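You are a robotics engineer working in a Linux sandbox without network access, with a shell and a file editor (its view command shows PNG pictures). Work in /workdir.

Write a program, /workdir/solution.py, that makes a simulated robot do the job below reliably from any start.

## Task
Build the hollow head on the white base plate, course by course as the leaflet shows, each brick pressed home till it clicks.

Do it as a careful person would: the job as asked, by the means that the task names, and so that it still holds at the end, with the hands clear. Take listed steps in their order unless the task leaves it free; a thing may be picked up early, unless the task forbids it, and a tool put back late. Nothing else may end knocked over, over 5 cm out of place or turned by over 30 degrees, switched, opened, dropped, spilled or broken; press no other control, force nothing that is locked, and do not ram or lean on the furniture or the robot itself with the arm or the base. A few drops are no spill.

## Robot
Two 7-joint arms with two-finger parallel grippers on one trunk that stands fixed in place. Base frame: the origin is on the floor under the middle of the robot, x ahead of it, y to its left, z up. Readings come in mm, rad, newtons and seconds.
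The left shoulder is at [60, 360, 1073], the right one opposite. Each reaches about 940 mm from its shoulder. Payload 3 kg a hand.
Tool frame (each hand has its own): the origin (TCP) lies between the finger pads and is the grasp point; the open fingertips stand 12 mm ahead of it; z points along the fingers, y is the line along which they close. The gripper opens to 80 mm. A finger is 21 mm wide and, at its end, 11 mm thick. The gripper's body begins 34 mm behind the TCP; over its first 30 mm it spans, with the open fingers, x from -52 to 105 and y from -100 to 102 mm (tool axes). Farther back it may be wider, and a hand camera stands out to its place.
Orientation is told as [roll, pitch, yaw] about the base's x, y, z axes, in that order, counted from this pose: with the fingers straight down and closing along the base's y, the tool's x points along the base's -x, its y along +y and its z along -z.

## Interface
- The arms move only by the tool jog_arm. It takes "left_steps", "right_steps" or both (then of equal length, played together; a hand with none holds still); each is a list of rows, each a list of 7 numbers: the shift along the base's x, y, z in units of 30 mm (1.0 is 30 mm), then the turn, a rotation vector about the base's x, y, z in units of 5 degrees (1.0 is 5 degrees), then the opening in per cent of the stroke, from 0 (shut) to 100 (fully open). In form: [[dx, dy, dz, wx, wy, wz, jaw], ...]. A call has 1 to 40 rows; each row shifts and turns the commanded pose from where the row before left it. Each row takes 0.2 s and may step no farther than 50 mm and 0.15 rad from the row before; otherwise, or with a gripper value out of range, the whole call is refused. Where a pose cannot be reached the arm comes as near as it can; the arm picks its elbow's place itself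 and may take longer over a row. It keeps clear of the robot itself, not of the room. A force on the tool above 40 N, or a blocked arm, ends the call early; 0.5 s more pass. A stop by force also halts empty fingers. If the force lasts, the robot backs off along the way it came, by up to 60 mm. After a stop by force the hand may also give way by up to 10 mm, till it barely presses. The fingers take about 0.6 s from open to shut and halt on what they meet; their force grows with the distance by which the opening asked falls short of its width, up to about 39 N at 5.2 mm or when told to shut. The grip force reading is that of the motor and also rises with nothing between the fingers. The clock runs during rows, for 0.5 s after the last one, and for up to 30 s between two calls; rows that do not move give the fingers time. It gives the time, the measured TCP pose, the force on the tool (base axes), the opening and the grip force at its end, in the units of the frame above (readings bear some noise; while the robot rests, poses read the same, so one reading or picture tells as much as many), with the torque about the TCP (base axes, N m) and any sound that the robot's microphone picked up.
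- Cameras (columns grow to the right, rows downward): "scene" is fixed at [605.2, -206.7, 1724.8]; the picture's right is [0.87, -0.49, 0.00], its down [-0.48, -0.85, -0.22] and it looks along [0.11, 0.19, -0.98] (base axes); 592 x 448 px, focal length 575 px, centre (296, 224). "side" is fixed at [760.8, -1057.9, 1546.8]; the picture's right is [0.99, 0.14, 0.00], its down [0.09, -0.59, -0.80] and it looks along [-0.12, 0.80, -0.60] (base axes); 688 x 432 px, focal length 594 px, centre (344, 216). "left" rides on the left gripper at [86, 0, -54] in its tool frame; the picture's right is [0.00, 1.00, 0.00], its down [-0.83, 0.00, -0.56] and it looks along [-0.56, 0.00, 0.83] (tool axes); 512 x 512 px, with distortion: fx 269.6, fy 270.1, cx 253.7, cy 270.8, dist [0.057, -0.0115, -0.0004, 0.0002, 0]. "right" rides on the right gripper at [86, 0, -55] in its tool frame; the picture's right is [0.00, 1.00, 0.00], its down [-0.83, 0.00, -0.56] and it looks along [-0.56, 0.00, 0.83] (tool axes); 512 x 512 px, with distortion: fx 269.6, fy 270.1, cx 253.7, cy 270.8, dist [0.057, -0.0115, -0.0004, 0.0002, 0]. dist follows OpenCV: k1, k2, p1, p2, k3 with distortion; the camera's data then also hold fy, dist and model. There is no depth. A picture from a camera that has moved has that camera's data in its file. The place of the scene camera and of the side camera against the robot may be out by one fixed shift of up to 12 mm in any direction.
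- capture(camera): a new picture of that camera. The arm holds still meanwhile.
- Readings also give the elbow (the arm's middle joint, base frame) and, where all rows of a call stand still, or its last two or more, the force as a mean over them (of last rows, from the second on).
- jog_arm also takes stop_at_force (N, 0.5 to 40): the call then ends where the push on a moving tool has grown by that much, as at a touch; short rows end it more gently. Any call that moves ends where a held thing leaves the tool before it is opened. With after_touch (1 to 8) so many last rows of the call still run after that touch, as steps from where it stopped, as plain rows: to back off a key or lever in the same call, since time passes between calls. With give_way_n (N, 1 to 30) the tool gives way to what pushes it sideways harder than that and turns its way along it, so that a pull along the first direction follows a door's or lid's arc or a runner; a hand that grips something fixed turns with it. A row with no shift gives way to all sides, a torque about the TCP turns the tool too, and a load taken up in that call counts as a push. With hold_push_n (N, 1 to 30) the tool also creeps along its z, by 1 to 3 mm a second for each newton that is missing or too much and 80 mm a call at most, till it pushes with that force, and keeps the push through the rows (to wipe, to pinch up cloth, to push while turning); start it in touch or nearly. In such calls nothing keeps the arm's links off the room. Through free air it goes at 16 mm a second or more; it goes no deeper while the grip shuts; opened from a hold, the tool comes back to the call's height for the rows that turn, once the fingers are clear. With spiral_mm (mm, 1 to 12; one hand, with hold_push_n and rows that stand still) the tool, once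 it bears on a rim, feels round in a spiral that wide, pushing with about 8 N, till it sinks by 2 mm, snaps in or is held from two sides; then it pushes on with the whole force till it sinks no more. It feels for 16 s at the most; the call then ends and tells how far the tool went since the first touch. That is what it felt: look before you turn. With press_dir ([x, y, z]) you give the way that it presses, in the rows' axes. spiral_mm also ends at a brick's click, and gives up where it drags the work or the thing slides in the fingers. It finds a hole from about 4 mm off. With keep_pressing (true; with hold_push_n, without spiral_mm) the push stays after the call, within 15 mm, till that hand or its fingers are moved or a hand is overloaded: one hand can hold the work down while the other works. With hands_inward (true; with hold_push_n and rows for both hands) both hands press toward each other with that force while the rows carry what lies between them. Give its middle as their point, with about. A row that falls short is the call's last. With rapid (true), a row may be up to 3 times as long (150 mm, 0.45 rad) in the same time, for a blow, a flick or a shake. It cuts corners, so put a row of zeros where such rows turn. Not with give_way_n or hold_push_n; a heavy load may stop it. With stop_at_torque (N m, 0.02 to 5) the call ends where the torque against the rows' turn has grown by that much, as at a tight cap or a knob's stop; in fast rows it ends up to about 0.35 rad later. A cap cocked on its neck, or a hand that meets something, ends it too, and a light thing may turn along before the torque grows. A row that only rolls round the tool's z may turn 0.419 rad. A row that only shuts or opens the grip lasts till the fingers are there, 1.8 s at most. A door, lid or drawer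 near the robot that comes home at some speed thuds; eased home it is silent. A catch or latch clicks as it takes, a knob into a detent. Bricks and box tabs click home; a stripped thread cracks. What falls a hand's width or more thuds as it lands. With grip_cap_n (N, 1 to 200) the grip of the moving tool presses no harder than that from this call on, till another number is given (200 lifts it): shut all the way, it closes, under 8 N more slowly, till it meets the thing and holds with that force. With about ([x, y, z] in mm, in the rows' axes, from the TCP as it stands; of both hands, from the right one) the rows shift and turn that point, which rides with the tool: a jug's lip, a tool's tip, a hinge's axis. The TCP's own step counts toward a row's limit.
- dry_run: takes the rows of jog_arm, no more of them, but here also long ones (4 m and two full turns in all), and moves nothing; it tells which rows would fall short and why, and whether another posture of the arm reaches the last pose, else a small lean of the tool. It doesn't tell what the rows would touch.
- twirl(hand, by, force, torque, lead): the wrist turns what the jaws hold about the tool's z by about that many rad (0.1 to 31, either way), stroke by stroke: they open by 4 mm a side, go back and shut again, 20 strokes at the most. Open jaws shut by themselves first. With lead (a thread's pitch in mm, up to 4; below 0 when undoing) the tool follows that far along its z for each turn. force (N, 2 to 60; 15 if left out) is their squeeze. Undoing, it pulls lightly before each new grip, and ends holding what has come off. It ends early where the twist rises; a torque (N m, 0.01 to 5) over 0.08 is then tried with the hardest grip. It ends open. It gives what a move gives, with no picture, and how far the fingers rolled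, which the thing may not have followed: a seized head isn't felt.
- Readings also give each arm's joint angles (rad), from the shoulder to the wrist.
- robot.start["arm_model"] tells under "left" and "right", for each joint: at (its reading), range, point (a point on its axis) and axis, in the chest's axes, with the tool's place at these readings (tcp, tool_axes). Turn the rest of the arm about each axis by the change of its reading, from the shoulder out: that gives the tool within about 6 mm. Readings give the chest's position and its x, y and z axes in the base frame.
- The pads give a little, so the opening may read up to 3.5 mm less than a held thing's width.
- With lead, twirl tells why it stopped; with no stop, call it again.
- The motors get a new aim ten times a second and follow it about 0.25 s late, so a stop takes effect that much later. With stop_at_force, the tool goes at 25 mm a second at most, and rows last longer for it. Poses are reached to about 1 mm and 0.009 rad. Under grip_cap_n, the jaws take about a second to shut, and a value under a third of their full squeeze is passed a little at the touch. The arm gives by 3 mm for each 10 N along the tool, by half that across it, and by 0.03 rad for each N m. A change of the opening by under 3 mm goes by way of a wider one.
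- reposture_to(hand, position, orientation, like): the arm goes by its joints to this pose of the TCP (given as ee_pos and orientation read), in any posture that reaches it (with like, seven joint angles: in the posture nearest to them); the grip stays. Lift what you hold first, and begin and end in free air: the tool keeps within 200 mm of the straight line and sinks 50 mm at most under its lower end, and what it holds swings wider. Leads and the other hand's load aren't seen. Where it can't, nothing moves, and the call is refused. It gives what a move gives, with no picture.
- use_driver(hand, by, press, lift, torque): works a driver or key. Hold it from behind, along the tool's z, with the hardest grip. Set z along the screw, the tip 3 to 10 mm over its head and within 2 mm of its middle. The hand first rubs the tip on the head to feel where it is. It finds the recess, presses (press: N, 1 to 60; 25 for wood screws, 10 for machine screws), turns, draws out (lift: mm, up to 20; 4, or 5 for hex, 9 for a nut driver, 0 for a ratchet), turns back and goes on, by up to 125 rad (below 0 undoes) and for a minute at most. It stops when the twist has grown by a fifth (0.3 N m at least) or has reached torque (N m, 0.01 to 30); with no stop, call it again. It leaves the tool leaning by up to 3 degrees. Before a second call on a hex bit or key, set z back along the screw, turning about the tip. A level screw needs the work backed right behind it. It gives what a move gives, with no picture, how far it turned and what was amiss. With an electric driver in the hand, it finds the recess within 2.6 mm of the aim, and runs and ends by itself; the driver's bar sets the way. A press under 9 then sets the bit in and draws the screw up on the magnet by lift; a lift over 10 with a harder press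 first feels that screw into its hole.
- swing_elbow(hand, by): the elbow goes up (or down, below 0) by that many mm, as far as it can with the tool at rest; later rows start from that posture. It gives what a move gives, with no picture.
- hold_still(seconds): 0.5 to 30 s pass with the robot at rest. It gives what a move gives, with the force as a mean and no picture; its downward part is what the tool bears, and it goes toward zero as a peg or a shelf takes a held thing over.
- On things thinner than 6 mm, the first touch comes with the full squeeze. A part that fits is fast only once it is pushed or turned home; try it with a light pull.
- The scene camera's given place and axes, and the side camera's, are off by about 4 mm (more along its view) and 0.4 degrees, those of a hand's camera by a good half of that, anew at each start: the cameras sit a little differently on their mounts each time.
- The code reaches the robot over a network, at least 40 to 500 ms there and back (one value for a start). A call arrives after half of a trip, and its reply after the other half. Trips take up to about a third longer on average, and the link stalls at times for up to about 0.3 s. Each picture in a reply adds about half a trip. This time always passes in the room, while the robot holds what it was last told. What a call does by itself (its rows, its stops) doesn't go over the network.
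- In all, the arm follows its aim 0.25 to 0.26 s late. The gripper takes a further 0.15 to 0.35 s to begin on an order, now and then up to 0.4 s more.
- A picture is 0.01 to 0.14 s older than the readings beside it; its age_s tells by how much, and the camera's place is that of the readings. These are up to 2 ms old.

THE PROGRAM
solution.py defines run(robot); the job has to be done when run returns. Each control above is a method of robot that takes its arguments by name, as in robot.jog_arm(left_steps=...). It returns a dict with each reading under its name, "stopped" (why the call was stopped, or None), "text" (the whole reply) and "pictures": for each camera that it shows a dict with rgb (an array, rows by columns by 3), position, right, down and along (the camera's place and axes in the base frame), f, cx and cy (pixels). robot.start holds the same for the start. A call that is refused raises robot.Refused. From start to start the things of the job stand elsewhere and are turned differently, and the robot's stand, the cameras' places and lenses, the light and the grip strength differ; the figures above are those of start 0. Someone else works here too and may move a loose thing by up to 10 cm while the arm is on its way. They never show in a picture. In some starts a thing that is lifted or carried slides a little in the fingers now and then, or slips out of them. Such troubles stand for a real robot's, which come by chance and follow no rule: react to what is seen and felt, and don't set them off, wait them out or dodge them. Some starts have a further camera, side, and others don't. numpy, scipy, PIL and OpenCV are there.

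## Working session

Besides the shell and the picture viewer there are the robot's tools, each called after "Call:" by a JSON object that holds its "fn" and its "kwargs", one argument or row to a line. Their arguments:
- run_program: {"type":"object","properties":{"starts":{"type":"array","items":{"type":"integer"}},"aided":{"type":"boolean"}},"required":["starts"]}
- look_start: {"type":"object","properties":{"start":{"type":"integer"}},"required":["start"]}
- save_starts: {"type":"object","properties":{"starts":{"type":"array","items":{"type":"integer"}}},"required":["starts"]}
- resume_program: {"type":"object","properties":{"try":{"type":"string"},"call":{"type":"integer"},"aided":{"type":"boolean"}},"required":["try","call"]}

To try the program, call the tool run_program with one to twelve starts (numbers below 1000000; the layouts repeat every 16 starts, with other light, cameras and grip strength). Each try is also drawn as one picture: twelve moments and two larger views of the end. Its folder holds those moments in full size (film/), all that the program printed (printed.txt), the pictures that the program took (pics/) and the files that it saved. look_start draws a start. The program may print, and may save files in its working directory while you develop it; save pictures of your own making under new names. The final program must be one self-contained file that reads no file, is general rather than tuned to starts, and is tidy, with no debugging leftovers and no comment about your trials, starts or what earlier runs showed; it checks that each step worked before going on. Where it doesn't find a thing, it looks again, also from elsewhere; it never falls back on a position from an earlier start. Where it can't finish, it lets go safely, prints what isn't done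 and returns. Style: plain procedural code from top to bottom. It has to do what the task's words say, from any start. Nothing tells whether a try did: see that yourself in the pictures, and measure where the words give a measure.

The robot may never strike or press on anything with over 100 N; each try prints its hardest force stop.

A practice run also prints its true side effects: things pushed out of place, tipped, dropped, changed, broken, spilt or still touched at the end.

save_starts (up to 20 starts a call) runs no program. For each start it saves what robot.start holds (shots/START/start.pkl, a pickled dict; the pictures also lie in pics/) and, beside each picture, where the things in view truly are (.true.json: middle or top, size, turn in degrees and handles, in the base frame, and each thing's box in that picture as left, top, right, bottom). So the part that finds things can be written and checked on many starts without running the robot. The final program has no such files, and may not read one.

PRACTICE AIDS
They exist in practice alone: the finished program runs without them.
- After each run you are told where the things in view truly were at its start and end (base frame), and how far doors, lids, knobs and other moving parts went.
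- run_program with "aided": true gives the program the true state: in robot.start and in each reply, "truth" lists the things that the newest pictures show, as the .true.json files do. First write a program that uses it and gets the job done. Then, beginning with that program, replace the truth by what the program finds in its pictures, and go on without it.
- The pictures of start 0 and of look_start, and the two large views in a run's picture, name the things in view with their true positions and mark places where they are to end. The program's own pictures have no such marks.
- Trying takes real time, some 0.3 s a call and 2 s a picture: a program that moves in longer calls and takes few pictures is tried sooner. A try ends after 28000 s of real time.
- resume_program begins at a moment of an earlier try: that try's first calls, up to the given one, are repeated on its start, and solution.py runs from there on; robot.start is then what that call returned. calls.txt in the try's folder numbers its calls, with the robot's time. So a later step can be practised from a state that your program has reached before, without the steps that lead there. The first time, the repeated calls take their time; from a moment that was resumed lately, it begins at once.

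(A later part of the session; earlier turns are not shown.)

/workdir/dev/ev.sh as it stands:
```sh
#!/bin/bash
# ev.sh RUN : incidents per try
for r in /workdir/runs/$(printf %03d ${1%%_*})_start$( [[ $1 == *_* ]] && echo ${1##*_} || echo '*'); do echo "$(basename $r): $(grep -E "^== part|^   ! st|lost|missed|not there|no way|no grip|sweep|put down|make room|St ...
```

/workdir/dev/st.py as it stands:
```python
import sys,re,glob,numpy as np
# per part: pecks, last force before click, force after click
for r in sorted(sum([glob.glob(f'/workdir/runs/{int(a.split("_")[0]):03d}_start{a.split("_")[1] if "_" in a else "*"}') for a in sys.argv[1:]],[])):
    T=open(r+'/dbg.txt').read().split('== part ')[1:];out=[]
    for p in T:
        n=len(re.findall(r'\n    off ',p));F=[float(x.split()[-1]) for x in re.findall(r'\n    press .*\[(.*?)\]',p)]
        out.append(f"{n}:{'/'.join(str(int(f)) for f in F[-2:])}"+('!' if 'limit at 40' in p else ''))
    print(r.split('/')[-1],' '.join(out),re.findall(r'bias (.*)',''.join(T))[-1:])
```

Call:
{"fn": "run_program", "kwargs": {
  "starts": [100,101,102,103,104,105,106,107,108,109,113,114],
  "aided": true
}}

```text
start 100: the program ran to its end; ended at 910 s after 582 calls; force stops 0; side effects: none; picture: runs/027_start100/film.png
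truly, at the start (base frame, mm): white base plate middle [512.0, 103.0, 742.0], turned 30.0 degrees; black two-by-four brick middle [670.0, -91.0, 746.0], turned -62.0 degrees; yellow two-by-four brick middle [489.0, 255.0, 746.0], turned -35.0 degrees; black two-by-four brick middle [641.0, -157.0, 746.0], turned 3.0 degrees; black two-by-four brick middle [744.0, -102.0, 746.0], turned -171.0 degrees; black two-by-six brick middle [570.0, 269.0, 746.0], turned 164.0 degrees; black two-by-six brick middle [524.0, -34.0, 746.0], turned -30.0 degrees; black two-by-six brick middle [538.0, 386.0, 746.0], turned 117.0 degrees; black two-by-six brick middle [597.0, -59.0, 746.0], turned 147.0 degrees; black two-by-four brick middle [696.0, 15.0, 746.0], turned 121.0 degrees; black two-by-four brick middle [542.0, 211.0, 746.0], turned -75.0 degrees; black two-by-four brick middle [405.0, 310.0, 746.0], turned 43.0 degrees; yellow two-by-two brick middle [423.0, 136.0, 746.0], turned -19.0 degrees; black two-by-two brick middle [341.0, 193.0, 746.0], turned -32.0 degrees; yellow two-by-two brick middle [660.0, 88.0, 746.0], turned 138.0 degrees; black two-by-four brick middle [403.0, 201.0, 746.0], turned -49.0 degrees
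truly, at the end (base frame, mm): white base plate middle [517.0, 107.0, 742.0], turned 34.0 degrees; black two-by-four brick middle [497.0, 94.0, 768.0], turned -56.0 degrees; yellow two-by-four brick middle [531.0, 88.0, 749.0], turned 34.0 degrees; black two-by-four brick middle [537.0, 121.0, 768.0], turned -56.0 degrees; black two-by-four brick middle [504.0, 127.0, 778.0], turned -146.0 degrees; black two-by-six brick middle [510.0, 132.0, 758.0], turned -146.0 degrees; black two-by-six brick middle [524.0, 83.0, 758.0], turned 34.0 degrees; black two-by-six brick middle [542.0, 114.0, 758.0], turned 124.0 degrees; black two-by-six brick middle [493.0, 101.0, 758.0], turned 124.0 degrees; black two-by-four brick middle [537.0, 121.0, 749.0], turned 124.0 degrees; black two-by-four brick middle [504.0, 127.0, 749.0], turned 34.0 degrees; black two-by-four brick middle [504.0, 127.0, 768.0], turned 34.0 degrees; yellow two-by-two brick middle [517.0, 79.0, 768.0], turned -56.0 degrees; black two-by-two brick middle [531.0, 88.0, 768.0], turned 34.0 degrees; yellow two-by-two brick middle [544.0, 97.0, 768.0], turned 124.0 degrees; black two-by-four brick middle [497.0, 94.0, 749.0], turned -56.0 degrees
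18 of 18 bricks are pressed home.

start 101: the program ran to its end; ended at 1168 s after 660 calls; force stops 1, the hardest at 40 N; side effects: none; picture: runs/027_start101/film.png
truly, at the start (base frame, mm): white base plate middle [524.0, -45.0, 742.0], turned -48.0 degrees; black two-by-four brick middle [742.0, -257.0, 746.0], turned 51.0 degrees; yellow two-by-four brick middle [420.0, 256.0, 746.0], turned -55.0 degrees; black two-by-four brick middle [663.0, -230.0, 746.0], turned -158.0 degrees; black two-by-four brick middle [816.0, -109.0, 746.0], turned -113.0 degrees; black two-by-six brick middle [553.0, 118.0, 746.0], turned 109.0 degrees; black two-by-six brick middle [690.0, -138.0, 746.0], turned -22.0 degrees; black two-by-six brick middle [511.0, 194.0, 746.0], turned -54.0 degrees; black two-by-six brick middle [589.0, -154.0, 746.0], turned 23.0 degrees; black two-by-four brick middle [766.0, -45.0, 746.0], turned -139.0 degrees; black two-by-four brick middle [577.0, 47.0, 746.0], turned -4.0 degrees; black two-by-four brick middle [469.0, 128.0, 746.0], turned -62.0 degrees; yellow two-by-two brick middle [436.0, 81.0, 746.0], turned 148.0 degrees; black two-by-two brick middle [390.0, 103.0, 746.0], turned -158.0 degrees; yellow two-by-two brick middle [640.0, -171.0, 746.0], turned -23.0 degrees; black two-by-four brick middle [363.0, 56.0, 746.0], turned -132.0 degrees
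truly, at the end (base frame, mm): white base plate middle [518.0, -46.0, 742.0], turned -53.0 degrees; black two-by-four brick middle [499.0, -60.0, 778.0], turned -53.0 degrees; yellow two-by-four brick middle [499.0, -60.0, 749.0], turned 127.0 degrees; black two-by-four brick middle [537.0, -31.0, 768.0], turned 127.0 degrees; black two-by-four brick middle [537.0, -31.0, 778.0], turned 127.0 degrees; black two-by-six brick middle [542.0, -38.0, 758.0], turned -53.0 degrees; black two-by-six brick middle [510.0, -22.0, 758.0], turned 37.0 degrees; black two-by-six brick middle [526.0, -70.0, 758.0], turned -143.0 degrees; black two-by-six brick middle [494.0, -54.0, 758.0], turned -53.0 degrees; black two-by-four brick middle [503.0, -27.0, 768.0], turned -143.0 degrees; black two-by-four brick middle [537.0, -31.0, 749.0], turned -53.0 degrees; black two-by-four brick middle [503.0, -27.0, 749.0], turned -143.0 degrees; yellow two-by-two brick middle [489.0, -47.0, 768.0], turned 127.0 degrees; black two-by-two brick middle [499.0, -60.0, 768.0], turned 127.0 degrees; yellow two-by-two brick middle [509.0, -73.0, 768.0], turned 37.0 degrees; black two-by-four brick middle [533.0, -65.0, 749.0], turned -143.0 degrees
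18 of 18 bricks are pressed home.

start 102: the program ran to its end; ended at 964 s after 564 calls; force stops 0; side effects: none; picture: runs/027_start102/film.png
truly, at the start (base frame, mm): white base plate middle [552.0, -12.0, 742.0], turned 1.0 degrees; black two-by-four brick middle [647.0, -246.0, 746.0], turned 56.0 degrees; yellow two-by-four brick middle [385.0, 182.0, 746.0], turned 166.0 degrees; black two-by-four brick middle [745.0, -191.0, 746.0], turned -1.0 degrees; black two-by-four brick middle [837.0, -224.0, 746.0], turned -129.0 degrees; black two-by-six brick middle [511.0, 155.0, 746.0], turned -119.0 degrees; black two-by-six brick middle [619.0, -182.0, 746.0], turned -47.0 degrees; black two-by-six brick middle [445.0, 158.0, 746.0], turned 33.0 degrees; black two-by-six brick middle [517.0, -171.0, 746.0], turned -44.0 degrees; black two-by-four brick middle [665.0, -121.0, 746.0], turned 16.0 degrees; black two-by-four brick middle [403.0, 3.0, 746.0], turned 112.0 degrees; black two-by-four brick middle [424.0, -62.0, 746.0], turned -20.0 degrees; yellow two-by-two brick middle [372.0, -29.0, 746.0], turned -41.0 degrees; black two-by-two brick middle [316.0, 36.0, 746.0], turned 154.0 degrees; yellow two-by-two brick middle [664.0, -50.0, 746.0], turned -11.0 degrees; black two-by-four brick middle [380.0, 68.0, 746.0], turned -49.0 degrees
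truly, at the end (base frame, mm): white base plate middle [557.0, -14.0, 742.0], turned -1.0 degrees; black two-by-four brick middle [533.0, -14.0, 768.0], turned 89.0 degrees; yellow two-by-four brick middle [556.0, -38.0, 749.0], turned 179.0 degrees; black two-by-four brick middle [581.0, -15.0, 768.0], turned 89.0 degrees; black two-by-four brick middle [557.0, 10.0, 778.0], turned 179.0 degrees; black two-by-six brick middle [565.0, 9.0, 758.0], turned 179.0 degrees; black two-by-six brick middle [533.0, -6.0, 758.0], turned 89.0 degrees; black two-by-six brick middle [581.0, -23.0, 758.0], turned 89.0 degrees; black two-by-six brick middle [548.0, -38.0, 758.0], turned -1.0 degrees; black two-by-four brick middle [581.0, -15.0, 749.0], turned 89.0 degrees; black two-by-four brick middle [533.0, -14.0, 749.0], turned 89.0 degrees; black two-by-four brick middle [557.0, 10.0, 749.0], turned -1.0 degrees; yellow two-by-two brick middle [572.0, -39.0, 768.0], turned -1.0 degrees; black two-by-two brick middle [556.0, -38.0, 768.0], turned 89.0 degrees; yellow two-by-two brick middle [540.0, -38.0, 768.0], turned 89.0 degrees; black two-by-four brick middle [557.0, 10.0, 768.0], turned 179.0 degrees
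18 of 18 bricks are pressed home.

start 103: the program ran to its end; ended at 1006 s after 650 calls; force stops 0; side effects: none; picture: runs/027_start103/film.png
truly, at the start (base frame, mm): white base plate middle [552.0, 0.0, 742.0], turned 139.0 degrees; black two-by-four brick middle [686.0, -207.0, 746.0], turned 136.0 degrees; yellow two-by-four brick middle [462.0, 208.0, 746.0], turned 55.0 degrees; black two-by-four brick middle [738.0, -192.0, 746.0], turned -117.0 degrees; black two-by-four brick middle [620.0, -80.0, 746.0], turned 55.0 degrees; black two-by-six brick middle [556.0, 173.0, 746.0], turned -7.0 degrees; black two-by-six brick middle [690.0, 33.0, 746.0], turned -45.0 degrees; black two-by-six brick middle [514.0, 278.0, 746.0], turned 166.0 degrees; black two-by-six brick middle [513.0, -91.0, 746.0], turned 85.0 degrees; black two-by-four brick middle [706.0, -134.0, 746.0], turned 132.0 degrees; black two-by-four brick middle [452.0, 116.0, 746.0], turned -127.0 degrees; black two-by-four brick middle [591.0, 213.0, 746.0], turned -32.0 degrees; yellow two-by-two brick middle [510.0, 102.0, 746.0], turned -66.0 degrees; black two-by-two brick middle [308.0, 159.0, 746.0], turned -70.0 degrees; yellow two-by-two brick middle [708.0, -70.0, 746.0], turned -121.0 degrees; black two-by-four brick middle [380.0, 218.0, 746.0], turned -33.0 degrees
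truly, at the end (base frame, mm): white base plate middle [550.0, -8.0, 742.0], turned 140.0 degrees; black two-by-four brick middle [532.0, 8.0, 768.0], turned -130.0 degrees; yellow two-by-four brick middle [534.0, -26.0, 749.0], turned -40.0 degrees; black two-by-four brick middle [568.0, -23.0, 768.0], turned -130.0 degrees; black two-by-four brick middle [565.0, 11.0, 749.0], turned -40.0 degrees; black two-by-six brick middle [537.0, 14.0, 758.0], turned 50.0 degrees; black two-by-six brick middle [571.0, 6.0, 758.0], turned -40.0 degrees; black two-by-six brick middle [563.0, -29.0, 758.0], turned 50.0 degrees; black two-by-six brick middle [528.0, -21.0, 758.0], turned -40.0 degrees; black two-by-four brick middle [568.0, -23.0, 749.0], turned -130.0 degrees; black two-by-four brick middle [532.0, 8.0, 749.0], turned -130.0 degrees; black two-by-four brick middle [565.0, 11.0, 778.0], turned -40.0 degrees; yellow two-by-two brick middle [522.0, -15.0, 768.0], turned -40.0 degrees; black two-by-two brick middle [534.0, -26.0, 768.0], turned 140.0 degrees; yellow two-by-two brick middle [546.0, -36.0, 768.0], turned -130.0 degrees; black two-by-four brick middle [534.0, -26.0, 778.0], turned 140.0 degrees
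18 of 18 bricks are pressed home.

start 104: the program ran to its end; ended at 1181 s after 593 calls; force stops 0; side effects: none; picture: runs/027_start104/film.png
truly, at the start (base frame, mm): white base plate middle [654.0, -65.0, 742.0], turned -54.0 degrees; black two-by-four brick middle [746.0, -252.0, 746.0], turned 140.0 degrees; yellow two-by-four brick middle [503.0, 127.0, 746.0], turned 83.0 degrees; black two-by-four brick middle [730.0, -208.0, 746.0], turned 51.0 degrees; black two-by-four brick middle [804.0, -265.0, 746.0], turned 170.0 degrees; black two-by-six brick middle [568.0, 148.0, 746.0], turned 28.0 degrees; black two-by-six brick middle [727.0, -139.0, 746.0], turned 68.0 degrees; black two-by-six brick middle [554.0, 241.0, 746.0], turned -57.0 degrees; black two-by-six brick middle [674.0, -232.0, 746.0], turned -177.0 degrees; black two-by-four brick middle [816.0, -177.0, 746.0], turned 130.0 degrees; black two-by-four brick middle [501.0, -24.0, 746.0], turned -29.0 degrees; black two-by-four brick middle [585.0, 77.0, 746.0], turned -171.0 degrees; yellow two-by-two brick middle [525.0, 80.0, 746.0], turned -44.0 degrees; black two-by-two brick middle [507.0, 202.0, 746.0], turned -82.0 degrees; yellow two-by-two brick middle [785.0, -113.0, 746.0], turned -38.0 degrees; black two-by-four brick middle [525.0, 12.0, 746.0], turned -45.0 degrees
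truly, at the end (base frame, mm): white base plate middle [647.0, -61.0, 742.0], turned -57.0 degrees; black two-by-four brick middle [634.0, -41.0, 768.0], turned -147.0 degrees; yellow two-by-four brick middle [627.0, -74.0, 749.0], turned -57.0 degrees; black two-by-four brick middle [660.0, -81.0, 749.0], turned 33.0 degrees; black two-by-four brick middle [660.0, -81.0, 768.0], turned -147.0 degrees; black two-by-six brick middle [654.0, -86.0, 758.0], turned 33.0 degrees; black two-by-six brick middle [623.0, -68.0, 758.0], turned -57.0 degrees; black two-by-six brick middle [641.0, -37.0, 758.0], turned -147.0 degrees; black two-by-six brick middle [672.0, -55.0, 758.0], turned 123.0 degrees; black two-by-four brick middle [667.0, -48.0, 768.0], turned 123.0 degrees; black two-by-four brick middle [634.0, -41.0, 749.0], turned 33.0 degrees; black two-by-four brick middle [585.0, 77.0, 746.0], turned -171.0 degrees; yellow two-by-two brick middle [636.0, -88.0, 768.0], turned -57.0 degrees; black two-by-two brick middle [548.0, 13.0, 746.0], turned 134.0 degrees; yellow two-by-two brick middle [618.0, -61.0, 768.0], turned -57.0 degrees; black two-by-four brick middle [667.0, -48.0, 749.0], turned -57.0 degrees
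Stopped: a black 2 x 2 brick would not click.
13 of 18 bricks are pressed home.

start 105: the program ran to its end; ended at 762 s after 457 calls; force stops 0; side effects: none; picture: runs/027_start105/film.png
truly, at the start (base frame, mm): white base plate middle [659.0, 127.0, 742.0], turned -47.0 degrees; black two-by-four brick middle [747.0, -21.0, 746.0], turned 150.0 degrees; yellow two-by-four brick middle [559.0, 362.0, 746.0], turned 161.0 degrees; black two-by-four brick middle [841.0, -94.0, 746.0], turned -170.0 degrees; black two-by-four brick middle [802.0, -54.0, 746.0], turned 27.0 degrees; black two-by-six brick middle [613.0, 318.0, 746.0], turned -162.0 degrees; black two-by-six brick middle [722.0, 56.0, 746.0], turned -93.0 degrees; black two-by-six brick middle [517.0, 419.0, 746.0], turned -174.0 degrees; black two-by-six brick middle [660.0, 5.0, 746.0], turned -49.0 degrees; black two-by-four brick middle [795.0, 130.0, 746.0], turned -140.0 degrees; black two-by-four brick middle [599.0, 45.0, 746.0], turned 152.0 degrees; black two-by-four brick middle [551.0, 167.0, 746.0], turned -74.0 degrees; yellow two-by-two brick middle [458.0, 204.0, 746.0], turned -119.0 degrees; black two-by-two brick middle [551.0, 301.0, 746.0], turned -149.0 degrees; yellow two-by-two brick middle [761.0, 197.0, 746.0], turned 66.0 degrees; black two-by-four brick middle [508.0, 226.0, 746.0], turned 62.0 degrees
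truly, at the end (base frame, mm): white base plate middle [658.0, 128.0, 742.0], turned -48.0 degrees; black two-by-four brick middle [642.0, 146.0, 749.0], turned -138.0 degrees; black two-by-four brick middle [841.0, -94.0, 746.0], turned -170.0 degrees; black two-by-four brick middle [676.0, 144.0, 778.0], turned 132.0 degrees; black two-by-six brick middle [635.0, 118.0, 758.0], turned 132.0 degrees; black two-by-six brick middle [681.0, 138.0, 758.0], turned -48.0 degrees; black two-by-six brick middle [668.0, 105.0, 758.0], turned -138.0 degrees; black two-by-six brick middle [648.0, 151.0, 758.0], turned 42.0 degrees; black two-by-four brick middle [674.0, 110.0, 749.0], turned -138.0 degrees; black two-by-four brick middle [642.0, 146.0, 768.0], turned -138.0 degrees; black two-by-four brick middle [640.0, 112.0, 749.0], turned -48.0 degrees; yellow two-by-two brick middle [665.0, 156.0, 768.0], turned -48.0 degrees; yellow two-by-two brick middle [687.0, 132.0, 768.0], turned 132.0 degrees; black two-by-four brick middle [640.0, 112.0, 768.0], turned -48.0 degrees; black two-by-four brick middle [674.0, 110.0, 768.0], turned -138.0 degrees; yellow two-by-three brick middle [625.0, 240.0, 746.0], turned -98.0 degrees
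Stopped: no black 2 x 4 brick could be taken.
15 of 18 bricks are pressed home.

start 106: the program ran to its end; ended at 922 s after 578 calls; force stops 0; side effects: none; picture: runs/027_start106/film.png
truly, at the start (base frame, mm): white base plate middle [591.0, -85.0, 742.0], turned -66.0 degrees; black two-by-four brick middle [785.0, -89.0, 746.0], turned 100.0 degrees; yellow two-by-four brick middle [347.0, 102.0, 746.0], turned -78.0 degrees; black two-by-four brick middle [693.0, -262.0, 746.0], turned -144.0 degrees; black two-by-four brick middle [734.0, -220.0, 746.0], turned -38.0 degrees; black two-by-six brick middle [559.0, 118.0, 746.0], turned -33.0 degrees; black two-by-six brick middle [690.0, -173.0, 746.0], turned -48.0 degrees; black two-by-six brick middle [512.0, 185.0, 746.0], turned 51.0 degrees; black two-by-six brick middle [649.0, -234.0, 746.0], turned 28.0 degrees; black two-by-four brick middle [772.0, -13.0, 746.0], turned 109.0 degrees; black two-by-four brick middle [494.0, 2.0, 746.0], turned 148.0 degrees; black two-by-four brick middle [514.0, 61.0, 746.0], turned -18.0 degrees; yellow two-by-two brick middle [421.0, 4.0, 746.0], turned 13.0 degrees; black two-by-two brick middle [438.0, 195.0, 746.0], turned -135.0 degrees; yellow two-by-two brick middle [727.0, -144.0, 746.0], turned -127.0 degrees; black two-by-four brick middle [463.0, 129.0, 746.0], turned -32.0 degrees
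truly, at the end (base frame, mm): white base plate middle [590.0, -80.0, 742.0], turned -62.0 degrees; black two-by-four brick middle [601.0, -101.0, 749.0], turned 28.0 degrees; yellow two-by-four brick middle [569.0, -91.0, 749.0], turned -62.0 degrees; black two-by-four brick middle [579.0, -58.0, 768.0], turned -152.0 degrees; black two-by-four brick middle [611.0, -68.0, 768.0], turned 118.0 degrees; black two-by-six brick middle [586.0, -55.0, 758.0], turned 28.0 degrees; black two-by-six brick middle [565.0, -84.0, 758.0], turned 118.0 degrees; black two-by-six brick middle [594.0, -104.0, 758.0], turned 28.0 degrees; black two-by-six brick middle [615.0, -76.0, 758.0], turned 118.0 degrees; black two-by-four brick middle [611.0, -68.0, 778.0], turned -62.0 degrees; black two-by-four brick middle [611.0, -68.0, 749.0], turned -62.0 degrees; black two-by-four brick middle [579.0, -58.0, 749.0], turned 28.0 degrees; yellow two-by-two brick middle [576.0, -105.0, 768.0], turned 27.0 degrees; black two-by-two brick middle [569.0, -91.0, 768.0], turned -62.0 degrees; yellow two-by-two brick middle [561.0, -76.0, 768.0], turned -152.0 degrees; black two-by-four brick middle [601.0, -101.0, 768.0], turned 28.0 degrees
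18 of 18 bricks are pressed home.

start 107: the program ran to its end; ended at 1056 s after 581 calls; force stops 0; side effects: none; picture: runs/027_start107/film.png
truly, at the start (base frame, mm): white base plate middle [602.0, 28.0, 742.0], turned 165.0 degrees; black two-by-four brick middle [661.0, -249.0, 746.0], turned -30.0 degrees; yellow two-by-four brick middle [360.0, 275.0, 746.0], turned -50.0 degrees; black two-by-four brick middle [704.0, -202.0, 746.0], turned -53.0 degrees; black two-by-four brick middle [727.0, -27.0, 746.0], turned 120.0 degrees; black two-by-six brick middle [521.0, 186.0, 746.0], turned 107.0 degrees; black two-by-six brick middle [649.0, -98.0, 746.0], turned -41.0 degrees; black two-by-six brick middle [454.0, 330.0, 746.0], turned 169.0 degrees; black two-by-six brick middle [585.0, -166.0, 746.0], turned -31.0 degrees; black two-by-four brick middle [766.0, -81.0, 746.0], turned 46.0 degrees; black two-by-four brick middle [407.0, 9.0, 746.0], turned -178.0 degrees; black two-by-four brick middle [468.0, 219.0, 746.0], turned -53.0 degrees; yellow two-by-two brick middle [404.0, 72.0, 746.0], turned 109.0 degrees; black two-by-two brick middle [423.0, 196.0, 746.0], turned 26.0 degrees; yellow two-by-two brick middle [614.0, -123.0, 746.0], turned -138.0 degrees; black two-by-four brick middle [327.0, 113.0, 746.0], turned 27.0 degrees
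truly, at the end (base frame, mm): white base plate middle [603.0, 29.0, 742.0], turned 166.0 degrees; black two-by-four brick middle [597.0, 6.0, 778.0], turned -14.0 degrees; yellow two-by-four brick middle [597.0, 6.0, 749.0], turned -14.0 degrees; black two-by-four brick middle [626.0, 23.0, 768.0], turned -104.0 degrees; black two-by-six brick middle [616.0, 50.0, 758.0], turned 166.0 degrees; black two-by-six brick middle [589.0, 8.0, 758.0], turned -14.0 degrees; black two-by-six brick middle [624.0, 15.0, 758.0], turned 76.0 degrees; black two-by-six brick middle [582.0, 43.0, 758.0], turned -104.0 degrees; black two-by-four brick middle [580.0, 35.0, 768.0], turned -104.0 degrees; black two-by-four brick middle [626.0, 23.0, 749.0], turned -104.0 degrees; yellow two-by-two brick middle [613.0, 2.0, 768.0], turned 76.0 degrees; black two-by-two brick middle [597.0, 6.0, 768.0], turned 76.0 degrees; yellow two-by-two brick middle [582.0, 10.0, 768.0], turned 166.0 degrees; black two-by-four brick middle [609.0, 52.0, 768.0], turned -14.0 degrees; black two-by-four brick middle [273.0, 211.0, 746.0], turned 151.0 degrees; yellow two-by-three brick middle [455.0, 61.0, 746.0], turned 144.0 degrees
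Stopped: no black 2 x 4 brick could be taken.
15 of 18 bricks are pressed home.

start 108: the program ran to its end; ended at 1033 s after 560 calls; force stops 0; side effects: none; picture: runs/027_start108/film.png
truly, at the start (base frame, mm): white base plate middle [599.0, 47.0, 742.0], turned -22.0 degrees; black two-by-four brick middle [675.0, -21.0, 746.0], turned 141.0 degrees; yellow two-by-four brick middle [485.0, 236.0, 746.0], turned 121.0 degrees; black two-by-four brick middle [715.0, -152.0, 746.0], turned -147.0 degrees; black two-by-four brick middle [808.0, -82.0, 746.0], turned 116.0 degrees; black two-by-six brick middle [592.0, 346.0, 746.0], turned -99.0 degrees; black two-by-six brick middle [719.0, 5.0, 746.0], turned -165.0 degrees; black two-by-six brick middle [593.0, 425.0, 746.0], turned -36.0 degrees; black two-by-six brick middle [674.0, -115.0, 746.0], turned 139.0 degrees; black two-by-four brick middle [771.0, 56.0, 746.0], turned 103.0 degrees; black two-by-four brick middle [624.0, 215.0, 746.0], turned 0.0 degrees; black two-by-four brick middle [540.0, 294.0, 746.0], turned 110.0 degrees; yellow two-by-two brick middle [476.0, 175.0, 746.0], turned 73.0 degrees; black two-by-two brick middle [450.0, 359.0, 746.0], turned 69.0 degrees; yellow two-by-two brick middle [667.0, 147.0, 746.0], turned -131.0 degrees; black two-by-four brick middle [545.0, 205.0, 746.0], turned -18.0 degrees
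truly, at the end (base frame, mm): white base plate middle [594.0, 49.0, 742.0], turned -24.0 degrees; black two-by-four brick middle [604.0, 71.0, 749.0], turned 156.0 degrees; yellow two-by-four brick middle [584.0, 27.0, 749.0], turned 156.0 degrees; black two-by-four brick middle [584.0, 27.0, 778.0], turned 156.0 degrees; black two-by-four brick middle [604.0, 71.0, 778.0], turned 156.0 degrees; black two-by-six brick middle [613.0, 32.0, 758.0], turned 66.0 degrees; black two-by-six brick middle [577.0, 31.0, 758.0], turned 156.0 degrees; black two-by-six brick middle [575.0, 66.0, 758.0], turned -114.0 degrees; black two-by-six brick middle [611.0, 68.0, 758.0], turned 156.0 degrees; black two-by-four brick middle [616.0, 40.0, 768.0], turned 66.0 degrees; black two-by-four brick middle [616.0, 40.0, 749.0], turned -114.0 degrees; black two-by-four brick middle [572.0, 59.0, 768.0], turned 66.0 degrees; yellow two-by-two brick middle [599.0, 21.0, 768.0], turned -24.0 degrees; black two-by-two brick middle [584.0, 27.0, 768.0], turned 66.0 degrees; yellow two-by-two brick middle [570.0, 34.0, 768.0], turned 156.0 degrees; black two-by-four brick middle [572.0, 59.0, 749.0], turned -114.0 degrees
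18 of 18 bricks are pressed home.

start 109: the program ran to its end; ended at 612 s after 303 calls; force stops 0; side effects: none; picture: runs/027_start109/film.png
truly, at the start (base frame, mm): white base plate middle [336.0, -324.0, 742.0], turned 135.0 degrees; black two-by-four brick middle [433.0, -635.0, 746.0], turned -172.0 degrees; yellow two-by-four brick middle [475.0, -113.0, 746.0], turned -11.0 degrees; black two-by-four brick middle [352.0, -564.0, 746.0], turned -46.0 degrees; black two-by-four brick middle [438.0, -572.0, 746.0], turned -40.0 degrees; black two-by-six brick middle [576.0, -191.0, 746.0], turned -30.0 degrees; black two-by-six brick middle [470.0, -392.0, 746.0], turned -77.0 degrees; black two-by-six brick middle [525.0, -84.0, 746.0], turned 113.0 degrees; black two-by-six brick middle [393.0, -507.0, 746.0], turned -51.0 degrees; black two-by-four brick middle [463.0, -527.0, 746.0], turned -171.0 degrees; black two-by-four brick middle [398.0, -197.0, 746.0], turned -66.0 degrees; black two-by-four brick middle [501.0, -172.0, 746.0], turned -79.0 degrees; yellow two-by-two brick middle [295.0, -176.0, 746.0], turned -85.0 degrees; black two-by-two brick middle [351.0, -59.0, 746.0], turned -67.0 degrees; yellow two-by-two brick middle [341.0, -471.0, 746.0], turned 73.0 degrees; black two-by-four brick middle [404.0, -111.0, 746.0], turned -88.0 degrees
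truly, at the end (base frame, mm): white base plate middle [333.0, -324.0, 742.0], turned 133.0 degrees; black two-by-four brick middle [433.0, -635.0, 746.0], turned -172.0 degrees; yellow two-by-four brick middle [315.0, -341.0, 749.0], turned -47.0 degrees; black two-by-four brick middle [352.0, -564.0, 746.0], turned -46.0 degrees; black two-by-four brick middle [438.0, -572.0, 746.0], turned -40.0 degrees; black two-by-six brick middle [576.0, -191.0, 746.0], turned -30.0 degrees; black two-by-six brick middle [356.0, -314.0, 758.0], turned -47.0 degrees; black two-by-six brick middle [310.0, -335.0, 758.0], turned 133.0 degrees; black two-by-six brick middle [398.0, -237.0, 746.0], turned -8.0 degrees; black two-by-four brick middle [463.0, -527.0, 746.0], turned -171.0 degrees; black two-by-four brick middle [350.0, -308.0, 749.0], turned -47.0 degrees; black two-by-four brick middle [349.0, -342.0, 749.0], turned -137.0 degrees; yellow two-by-two brick middle [295.0, -176.0, 746.0], turned -85.0 degrees; black two-by-two brick middle [351.0, -59.0, 746.0], turned -67.0 degrees; yellow two-by-two brick middle [341.0, -471.0, 746.0], turned 73.0 degrees; black two-by-four brick middle [316.0, -307.0, 749.0], turned -137.0 degrees
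Stopped: no black 2 x 6 brick could be taken.
6 of 18 bricks are pressed home.

start 113: the program ran to its end; ended at 1002 s after 629 calls; force stops 0; side effects: none; picture: runs/027_start113/film.png
truly, at the start (base frame, mm): white base plate middle [624.0, -20.0, 742.0], turned -94.0 degrees; black two-by-four brick middle [633.0, -123.0, 746.0], turned 144.0 degrees; yellow two-by-four brick middle [673.0, 248.0, 746.0], turned 109.0 degrees; black two-by-four brick middle [556.0, -195.0, 746.0], turned -41.0 degrees; black two-by-four brick middle [759.0, -246.0, 746.0], turned 17.0 degrees; black two-by-six brick middle [740.0, 67.0, 746.0], turned 102.0 degrees; black two-by-six brick middle [724.0, -7.0, 746.0], turned -24.0 degrees; black two-by-six brick middle [808.0, 275.0, 746.0], turned -172.0 degrees; black two-by-six brick middle [560.0, -111.0, 746.0], turned 157.0 degrees; black two-by-four brick middle [810.0, -64.0, 746.0], turned 116.0 degrees; black two-by-four brick middle [648.0, 140.0, 746.0], turned -119.0 degrees; black two-by-four brick middle [758.0, 156.0, 746.0], turned -179.0 degrees; yellow two-by-two brick middle [562.0, 151.0, 746.0], turned -134.0 degrees; black two-by-two brick middle [591.0, 269.0, 746.0], turned -89.0 degrees; yellow two-by-two brick middle [690.0, -177.0, 746.0], turned -163.0 degrees; black two-by-four brick middle [579.0, 212.0, 746.0], turned 21.0 degrees
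truly, at the end (base frame, mm): white base plate middle [579.0, -6.0, 742.0], turned -92.0 degrees; black two-by-four brick middle [602.0, -7.0, 749.0], turned -92.0 degrees; yellow two-by-four brick middle [555.0, -5.0, 749.0], turned 88.0 degrees; black two-by-four brick middle [577.0, -30.0, 749.0], turned -2.0 degrees; black two-by-four brick middle [580.0, 18.0, 768.0], turned -3.0 degrees; black two-by-six brick middle [588.0, 17.0, 758.0], turned -3.0 degrees; black two-by-six brick middle [602.0, -15.0, 758.0], turned 88.0 degrees; black two-by-six brick middle [570.0, -30.0, 758.0], turned 178.0 degrees; black two-by-six brick middle [555.0, 3.0, 758.0], turned -92.0 degrees; black two-by-four brick middle [578.0, -30.0, 768.0], turned 178.0 degrees; black two-by-four brick middle [580.0, 18.0, 749.0], turned 178.0 degrees; black two-by-four brick middle [555.0, -5.0, 778.0], turned -92.0 degrees; yellow two-by-two brick middle [555.0, 11.0, 768.0], turned 178.0 degrees; black two-by-two brick middle [555.0, -5.0, 768.0], turned -92.0 degrees; yellow two-by-two brick middle [554.0, -21.0, 768.0], turned 177.0 degrees; black two-by-four brick middle [602.0, -7.0, 768.0], turned 88.0 degrees
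18 of 18 bricks are pressed home.

start 114: the program ran to its end; ended at 910 s after 564 calls; force stops 0; side effects: none; picture: runs/027_start114/film.png
truly, at the start (base frame, mm): white base plate middle [676.0, 111.0, 742.0], turned -44.0 degrees; black two-by-four brick middle [853.0, -32.0, 746.0], turned 103.0 degrees; yellow two-by-four brick middle [587.0, 403.0, 746.0], turned 112.0 degrees; black two-by-four brick middle [778.0, -110.0, 746.0], turned 27.0 degrees; black two-by-four brick middle [866.0, -205.0, 746.0], turned 31.0 degrees; black two-by-six brick middle [609.0, 307.0, 746.0], turned 60.0 degrees; black two-by-six brick middle [749.0, 13.0, 746.0], turned -137.0 degrees; black two-by-six brick middle [668.0, 351.0, 746.0], turned 160.0 degrees; black two-by-six brick middle [654.0, 16.0, 746.0], turned -48.0 degrees; black two-by-four brick middle [871.0, 79.0, 746.0], turned 14.0 degrees; black two-by-four brick middle [650.0, 213.0, 746.0], turned -139.0 degrees; black two-by-four brick middle [547.0, 259.0, 746.0], turned -71.0 degrees; yellow two-by-two brick middle [459.0, 164.0, 746.0], turned -28.0 degrees; black two-by-two brick middle [403.0, 249.0, 746.0], turned 164.0 degrees; yellow two-by-two brick middle [763.0, -40.0, 746.0], turned 29.0 degrees; black two-by-four brick middle [538.0, 178.0, 746.0], turned 66.0 degrees
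truly, at the end (base frame, mm): white base plate middle [673.0, 112.0, 742.0], turned -40.0 degrees; black two-by-four brick middle [691.0, 97.0, 768.0], turned -130.0 degrees; yellow two-by-four brick middle [657.0, 94.0, 749.0], turned 140.0 degrees; black two-by-four brick middle [657.0, 94.0, 778.0], turned -40.0 degrees; black two-by-four brick middle [688.0, 130.0, 778.0], turned -40.0 degrees; black two-by-six brick middle [659.0, 133.0, 758.0], turned 50.0 degrees; black two-by-six brick middle [694.0, 125.0, 758.0], turned 140.0 degrees; black two-by-six brick middle [686.0, 90.0, 758.0], turned -130.0 degrees; black two-by-six brick middle [651.0, 99.0, 758.0], turned -40.0 degrees; black two-by-four brick middle [654.0, 127.0, 768.0], turned 50.0 degrees; black two-by-four brick middle [688.0, 130.0, 749.0], turned 140.0 degrees; black two-by-four brick middle [691.0, 97.0, 749.0], turned 50.0 degrees; yellow two-by-two brick middle [645.0, 104.0, 768.0], turned 50.0 degrees; black two-by-two brick middle [657.0, 94.0, 768.0], turned 140.0 degrees; yellow two-by-two brick middle [669.0, 83.0, 768.0], turned 140.0 degrees; black two-by-four brick middle [654.0, 127.0, 749.0], turned 50.0 degrees
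18 of 18 bricks are pressed home.
```

```bash
cd /workdir/dev; ./ev.sh 27; python3 st.py 27
```

```text
027_start100: [1] short [2] short short [3] short    ! stopped in row 9 (left hand): the held thing left the tool; the commanded pose is now the measured one None   lost it [589.9  47.2 812.3] [4] short short [5] short short touch [7] put [10] short [11] short short [12] short short short short [13] short short short short short [14] put short short [15] short put short [16] short [17] short short short short 18 of 18 bricks are pressed home. 
027_start101: [2] short short [3] short short [4] short short [7] short short short short [8] short short short short [9] short short short short short short [10] short short short short short [11] short short short short short short short [12] short short short short short short short [13] short short short short short short short short short short short [14] short short short short short short short [15] short short short put short short short short short short short short short short short short short short put short short put short short short short short short short short short short short short short short put short short put short short put short short short short short short short short short shor
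027_start102: [1] short short [8] short [9] short [10] short short [12] short [13] gone gone gone short [14] short [15] short short put short short short short short short [16] short [17] 18 of 18 bricks are pressed home. 
027_start103: short [1] short [3]    ! stopped in row 11 (right hand): the held thing left the tool; the commanded pose is now the measured one None   lost it [662.6 -68.7 814.1] short put [6] short [7] put put put put put put short short [8]    ! stopped in row 22 (right hand): the held thing left the tool; the commanded pose is now the measured one None   lost it [560.   -1.4 815.1] put [9] short short [10] short short short short [13] short [14] short short [15] short short short put short short short [16] short short short [17] short short short 18 of 18 bricks are pressed home. 
027_start104: [3]   missed 0.0 [7] short short put short short short short touch [9] short [12] short [13] short short short short put short short put short short short short short short short short short short short short put short short short short short short short short short short put short short short short short put short short short short short short short short short put short short Stopped: a black 2 x 2 brick would not click. short 13 of 18 bricks are pressed home. 
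027_start105: [7] put [8] short [10] put short short short short short short [11] short short short [12] short short [14] put short [15]   no grip for [840.8  -93.16]   sweep   no grip for [840.87 -93.2 ]   sweep   no grip for [840.87 -93.2 ]   sweep   no grip for [840.87 -93.2 ] Stopped: no black 2 x 4 brick could be taken. 15 of 18 bricks are pressed home. 
027_start106: [3] short short [4] short short [5] short [6] short short short short [7] short short touch [13]    ! stopped in row 14 (right hand): the held thing left the tool; the commanded pose is now the measured one None   lost it [545.9   4.1 814.2] [15] put short short [17] short short short put short short short short short short short short 18 of 18 bricks are pressed home. 
027_start107: [6] short short touch [9] put [10] put short [11] short [12] short [13] short put short short short short short short short short short short short short put short short short short short put short short put touch [14] put [15] gone   sweep    ! reach out of reach, approached as far as the arm can: row 32 (row 32: the arm would meet the robot's body;short short   sweep    ! reach out of reach, approached as far as the arm can: row 32 (row 32: the arm would meet the robot's body;short short    ! reach out of reach, approached as far as the arm can: row 8 (row 8: the arm would meet the robot's body;short short gone   sweep    ! reach out of reach, approached as far as the arm can: row 32 (row 
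027_start108: [6] gone gone touch [7] put put put put put put touch [10] put [14] put [15] short put short [16] short short short [17] short put short short short gone short short short short short short short short 18 of 18 bricks are pressed home. 
027_start109:    ! reach out of reach, approached as far as the arm can: row 5 (row 5: the arm would meet the other arm;short short [0] short short [2] short short    ! reach out of reach, approached as far as the arm can: row 11 (row 11: the arm would meet the other arm;short short short touch [4] short short [5] put short [6] put short touch    ! reach out of reach, approached as far as the arm can: row 16 (row 16: the arm would meet the other arm;short short    ! reach out of reach, approached as far as the arm can: row 2 (row 2: joint 1 at its end (1 is at the shoulder);short short    ! reach out of reach, approached as far as the arm can: row 1 (row 1: joint 1 at its end (1 is at the shoulder);short 
027_start113: [0] put [6] put [7] short put [10] put [12] short short [13] put [14] put short short short short short [15] short short short put short short short short short short [16] short short short short short [17] short short short 18 of 18 bricks are pressed home. 
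027_start114: [0]   sweep [6] touch [9] put put put put put put [10] put [12] put [14] put [15] put [16] short [17] short short short short 18 of 18 bricks are pressed home. 
027_start100 3:19/23 3:18/26 4:20/24 2:19/26 3:16/22 3:26/31 3:18/24 2:17/23 3:26/32 3:18/25 3:20/25 9:9 13:11/18 5:12/18 3:16/25 6:26/33 3:17/25 2:9/15 ['[-0.2  0.2]']
027_start101 2:18/24 2:23/29 2:18/23 2:16/20 4:18/23 2:21/26 2:16/21 2:18/24 4:23/29 2:16/23 2:18/23 3:11/14 2:13/25 3:5/12 2:24/31 12:23/28 2:34/35! 2:10/14 ['[-0.24 -0.09]']
027_start102 10:12/22 5:24/28 3:23/29 2:16/22 2:19/26 2:24/28 5:23/28 2:23/27 20:22/28 2:20/25 3:24/29 7:8/14 6:9/13 3:11/16 5:18/24 2:24/26 6:11/17 10:9/11 ['[-0.32 -0.21]']
027_start103 3:15/23 5:24/26 4:23/28 5:18/21 3:22/27 6:24/27 2:22/27 3:22/26 3:22/27 2:23/25 8:24/27 3:9/13 3:10/15 4:11/15 2:23/28 5:17/23 14:8/15 4:9/13 ['[-0.14 -0.12]']
027_start104 2:16/20 4:20/24 2:23/27 4:26/34 2:16/21 3:22/24 4:26/31 2:22/25 5:19/25 4:27/32 2:20/26 3:12/19 4:9/12 12: ['[-0.45 -0.2 ]']
027_start105 2:16/20 4:22/29 5:18/20 4:23/29 2:14/19 2:23/29 4:20/27 2:20/25 3:26/32 3:21/25 2:21/27 3:12/19 3:9/12 3:11/16 2:24/29 0: ['[0.07 0.02]']
027_start106 4:18/25 4:25/30 2:15/23 6:22/29 4:18/21 6:29/33 6:18/25 6:24/30 2:25/27 3:22/28 4:24/29 4:10/14 3:15/22 3:11/18 18:16/24 3:23/29 2:11/16 5:9/15 ['[-0.32  0.2 ]']
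027_start107 2:17/21 4:22/27 2:25/30 2:22/27 10:17/19 3:23/29 2:25/31 2:23/28 2:23/26 2:19/23 2:23/27 4:9/14 2:10/14 11:10/16 3:24/27 0: ['[-0.04 -0.05]']
027_start108 2:21/28 2:17/21 3:18/25 2:22/26 6:17/21 2:23/28 5:18/23 4:23/28 3:23/28 2:23/29 2:22/29 2:10/14 2:10/14 3:11/15 3:24/27 5:24/27 2:9/14 3:9/14 ['[-0.13 -0.13]']
027_start109 7:20/27 5:22/25 4:16/21 5:21/26 16:22/27 11:20/26 0: ['[0.02 0.03]']
027_start113 3:17/24 2:18/25 2:25/28 10:19/24 4:19/25 2:23/29 5:24/30 3:24/27 3:18/24 2:25/30 6:18/25 3:7/13 2:8/15 4:13/20 6:23/29 9:30/34 3:10/13 6:8/14 ['[-0.15  0.19]']
027_start114 5:16/20 2:20/25 7:15/21 2:22/25 3:22/26 3:22/26 3:23/27 2:24/33 2:21/27 3:23/28 3:27/30 2:9/15 2:8/14 4:15/21 3:28/32 2:21/26 2:7/13 4:9/13 ['[-0.2  -0.03]']
```

```bash
cd /workdir/dev; sed -i 's/|short|pressed home/|unfold|caught|pressed home/; s/cut -c1-700/cut -c1-500/' ev.sh; sed -i 's/s\/ \*not there\/gone\//s\/ *not there\/gone\/; s\/.*the held thing left.*\/SLIP\/; s\/ *unfold.*\/unfold\/; s\/ *caught\/caught\//' ev.sh; sed -i 's/|^   ! st|/|^   ! st|^   ! re|/' ev.sh; ./ev.sh 27_104; awk '/== part 13/,0' ../runs/027_start104/dbg.txt | grep -v "^   plate\|picture" | cut -c1-170 | head -90
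```

```text
027_start104: [3]   missed 0.0 [7] put touch [13] put put put put put put Stopped: a black 2 x 2 brick would not click. 13 of 18 bricks are pressed home. 
== part 13 black 2 call 399 t 806.4 loose 5 16:57:43
  seen black 2 [506.33 201.63] 7.5 0.3
   settled 3 [-0.17 -0.07  0.27] [-1.46 -4.23 -0.1 ]
  gripped right 34.0 14.6 42.5 [  0.69  -0.19 -18.42] 0
   detour 70 0 0
   short [ 2.97 -2.58 -1.73  0.01  0.   -0.01]
  plate [648.75 -63.68] -56.44 end 0.9399999999999977
   short [ 2.74 -4.14 -2.43  0.01  0.   -0.01]
   short [ 3.14 -2.54 -0.8   0.01  0.   -0.01]
    off [ 0.04 -1.    7.22] [-7.42 -4.69  7.71] [0.05 0.24 0.11] [648.79 -63.66]
  plate [648.87 -63.57] -56.41 end 0.4599999999999973
   short [ 4.16 -1.02 -0.53  0.01  0.   -0.01]
    off [ 0.41 -0.5   9.24] [-9.97 -4.96  8.53] [-0.22  0.11  1.56] [648.79 -63.52]
  put down at [549.76  10.98 758.7 ]
  seen black 2 [547.18  11.69] 45.0 0.32
   settled 1 [ 0.88  0.49 -0.33] [ 2.83  2.83 -1.6 ]
  gripped right 34.0 14.5 41.9 [  0.82  -0.34 -19.03] 0
   short [ 3.16 -2.37 -1.63  0.01  0.   -0.01]
  plate [649.1  -63.26] -56.45 end 0.4599999999999973
    off [ 0.51 -0.73  9.49] [-6.66 -1.98 10.28] [-0.04 -0.13  2.  ] [648.94 -63.62]
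  plate [649.14 -63.81] -56.4 end 0.4599999999999973
    off [ 0.51 -1.46  9.5 ] [-5.44  0.1   7.46] [-0.8   0.45  2.28] [648.99 -63.72]
   short [ 4.4  -2.4  -0.03  0.01 -0.01 -0.01]
  put down at [537.96  -1.21 759.3 ]
   short [ 4.46 -1.71 -0.8   0.01 -0.   -0.01]
   short [ 3.73 -2.5  -0.93  0.    0.01 -0.  ]
  seen black 2 [535.6   -0.52] 45.0 0.14
   short [ 3.7  -3.12 -0.83  0.    0.01 -0.01]
   short [ 3.   -3.62 -1.93  0.    0.01 -0.01]
   settled 2 [-0.5  -0.32  0.07] [-2.83  0.    1.4 ]
  gripped right 34.0 14.3 41.7 [ -0.62  -0.05 -18.62] 0
   short [ 3.4  -3.34 -2.33  0.01  0.01 -0.01]
  plate [648.96 -64.4 ] -55.86 end 0.37999999999999723
   short [ 3.38 -4.19 -3.63  0.01 -0.   -0.  ]
   short [ 2.78 -3.49 -1.7   0.01 -0.   -0.  ]
    off [-0.31 -0.93  8.42] [-5.79 -1.92 11.47] [0.26 0.15 0.2 ] [649.04 -63.51]
   short [ 2.9  -3.8  -1.63  0.01  0.   -0.  ]
   short [ 3.3  -2.08 -1.73  0.    0.   -0.01]
  plate [648.85 -63.62] -56.38 end 0.41999999999999726
   short [ 2.15 -2.99 -2.03  0.    0.   -0.01]
   short [ 2.65 -3.69 -2.3   0.    0.   -0.01]
    off [-1.86 -0.86  9.58] [-2.75 -3.22  9.52] [ 0.57 -0.48  1.6 ] [648.96 -63.36]
   short [ 3.8  -4.1  -0.83  0.01  0.   -0.01]
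  put down at [551.03   9.7  758.9 ]
   short [ 4.93 -1.3  -1.8   0.01 -0.   -0.01]
   short [ 3.23 -4.9  -1.5   0.01  0.   -0.  ]
   short [ 3.9  -3.   -1.33  0.    0.01 -0.01]
   short [ 2.77 -3.83 -0.93 -0.    0.   -0.  ]
  seen black 2 [547.22  12.78] 45.8 0.35
   short [ 2.62 -3.62 -1.03 -0.    0.   -0.  ]
   short [ 4.32 -2.92 -0.33 -0.    0.   -0.  ]
   settled 1 [ 0.42 -0.82 -0.53] [-2.15  2.09 -2.51]
  gripped right 34.0 14.2 41.7 [ -0.42  -0.8  -19.22] 0
  plate [648.85 -63.36] -56.58 end 0.09999999999999698
   short [ 3.9  -1.69 -0.73  0.01  0.   -0.01]
    off [0.21 0.23 9.31] [-9.77 -4.07  1.74] [ 0.22 -0.36  1.37] [649.   -63.19]
   short [ 3.1  -3.2  -0.83  0.01  0.   -0.01]
   short [ 3.15 -4.07  0.67  0.01  0.   -0.01]
  plate [649.03 -63.19] -56.55 end 0.4599999999999973
   short [ 3.49 -3.52  0.57  0.01  0.   -0.01]
    off [-0.34  0.34  6.46] [-7.9  -2.23  3.35] [-0.1   0.11 -0.12] [649.1  -63.86]
  put down at [527.03 -26.33 759.5 ]
  seen black 2 [524.26 -23.38] 44.2 0.21
   settled 3 [ 0.56  0.12 -0.43] [ 3.58  3.49 -2.69]
  gripped right 34.0 14.3 42.0 [  0.48  -0.1  -18.83] 0
  plate [648.77 -63.35] -56.42 end 0.29999999999999716
   short [ 2.2  -3.35  0.    0.01 -0.   -0.  ]
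    off [-0.38 -0.93  6.14] [-8.92 -0.98  2.07] [-0.2   0.22 -0.12] [648.55 -63.48]
   short [ 3.4  -3.4   0.17  0.01  0.   -0.01]
   short [ 2.71 -3.74 -0.63  0.01  0.   -0.01]
  plate [647.82 -62.64] -56.56 end 0.41999999999999726
   short [ 2.82 -2.83  0.57  0.01  0.   -0.01]
    off [-1.2  -0.22  9.68] [-6.51 -3.15  3.39] [-0.26 -0.44  2.14] [647.72 -62.72]
   short [ 3.   -2.4   1.37  0.01  0.01 -0.01]
  put down at [550.29  10.4  759.1 ]
   short [ 2.29 -3.8   0.4   0.01  0.   -0.01]
   short [ 2.8  -3.51  0.27 -0.    0.01 -0.01]
  seen black 2 [548.69  13.09] 44.2 0.26
   short [ 2.39 -3.61  0.17 -0.    0.01 -0.01]
   settled 2 [-0.51 -0.41 -0.13] [-0.68  2.13  2.31]
  gripped right 34.0 14.7 41.9 [ -0.61   0.01 -18.82] 0
  plate [648.04 -62.89] -56.64 end 0.37999999999999723
   short [ 3.14 -2.54 -0.23  0.    0.   -0.01]
   short [ 2.34 -3.44 -1.    0.    0.   -0.01]
    off [-0.03 -0.26  7.46] [-2.01 -4.03  5.68] [-0.09 -0.05 -0.03] [647.47 -61.96]
   short [ 2.9  -4.5  -1.03  0.01 -0.   -0.01]
   short [ 3.81 -4.23 -0.23  0.01  0.   -0.  ]
  plate [647.06 -61.05] -56.91 end 0.41999999999999726
   short [ 2.19 -3.85  0.57  0.01  0.   -0.01]
    off [-1.41 -0.54  9.38] [-5.03 -2.16 10.37] [-0.19 -0.25  2.35] [647.08 -61.41]
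```

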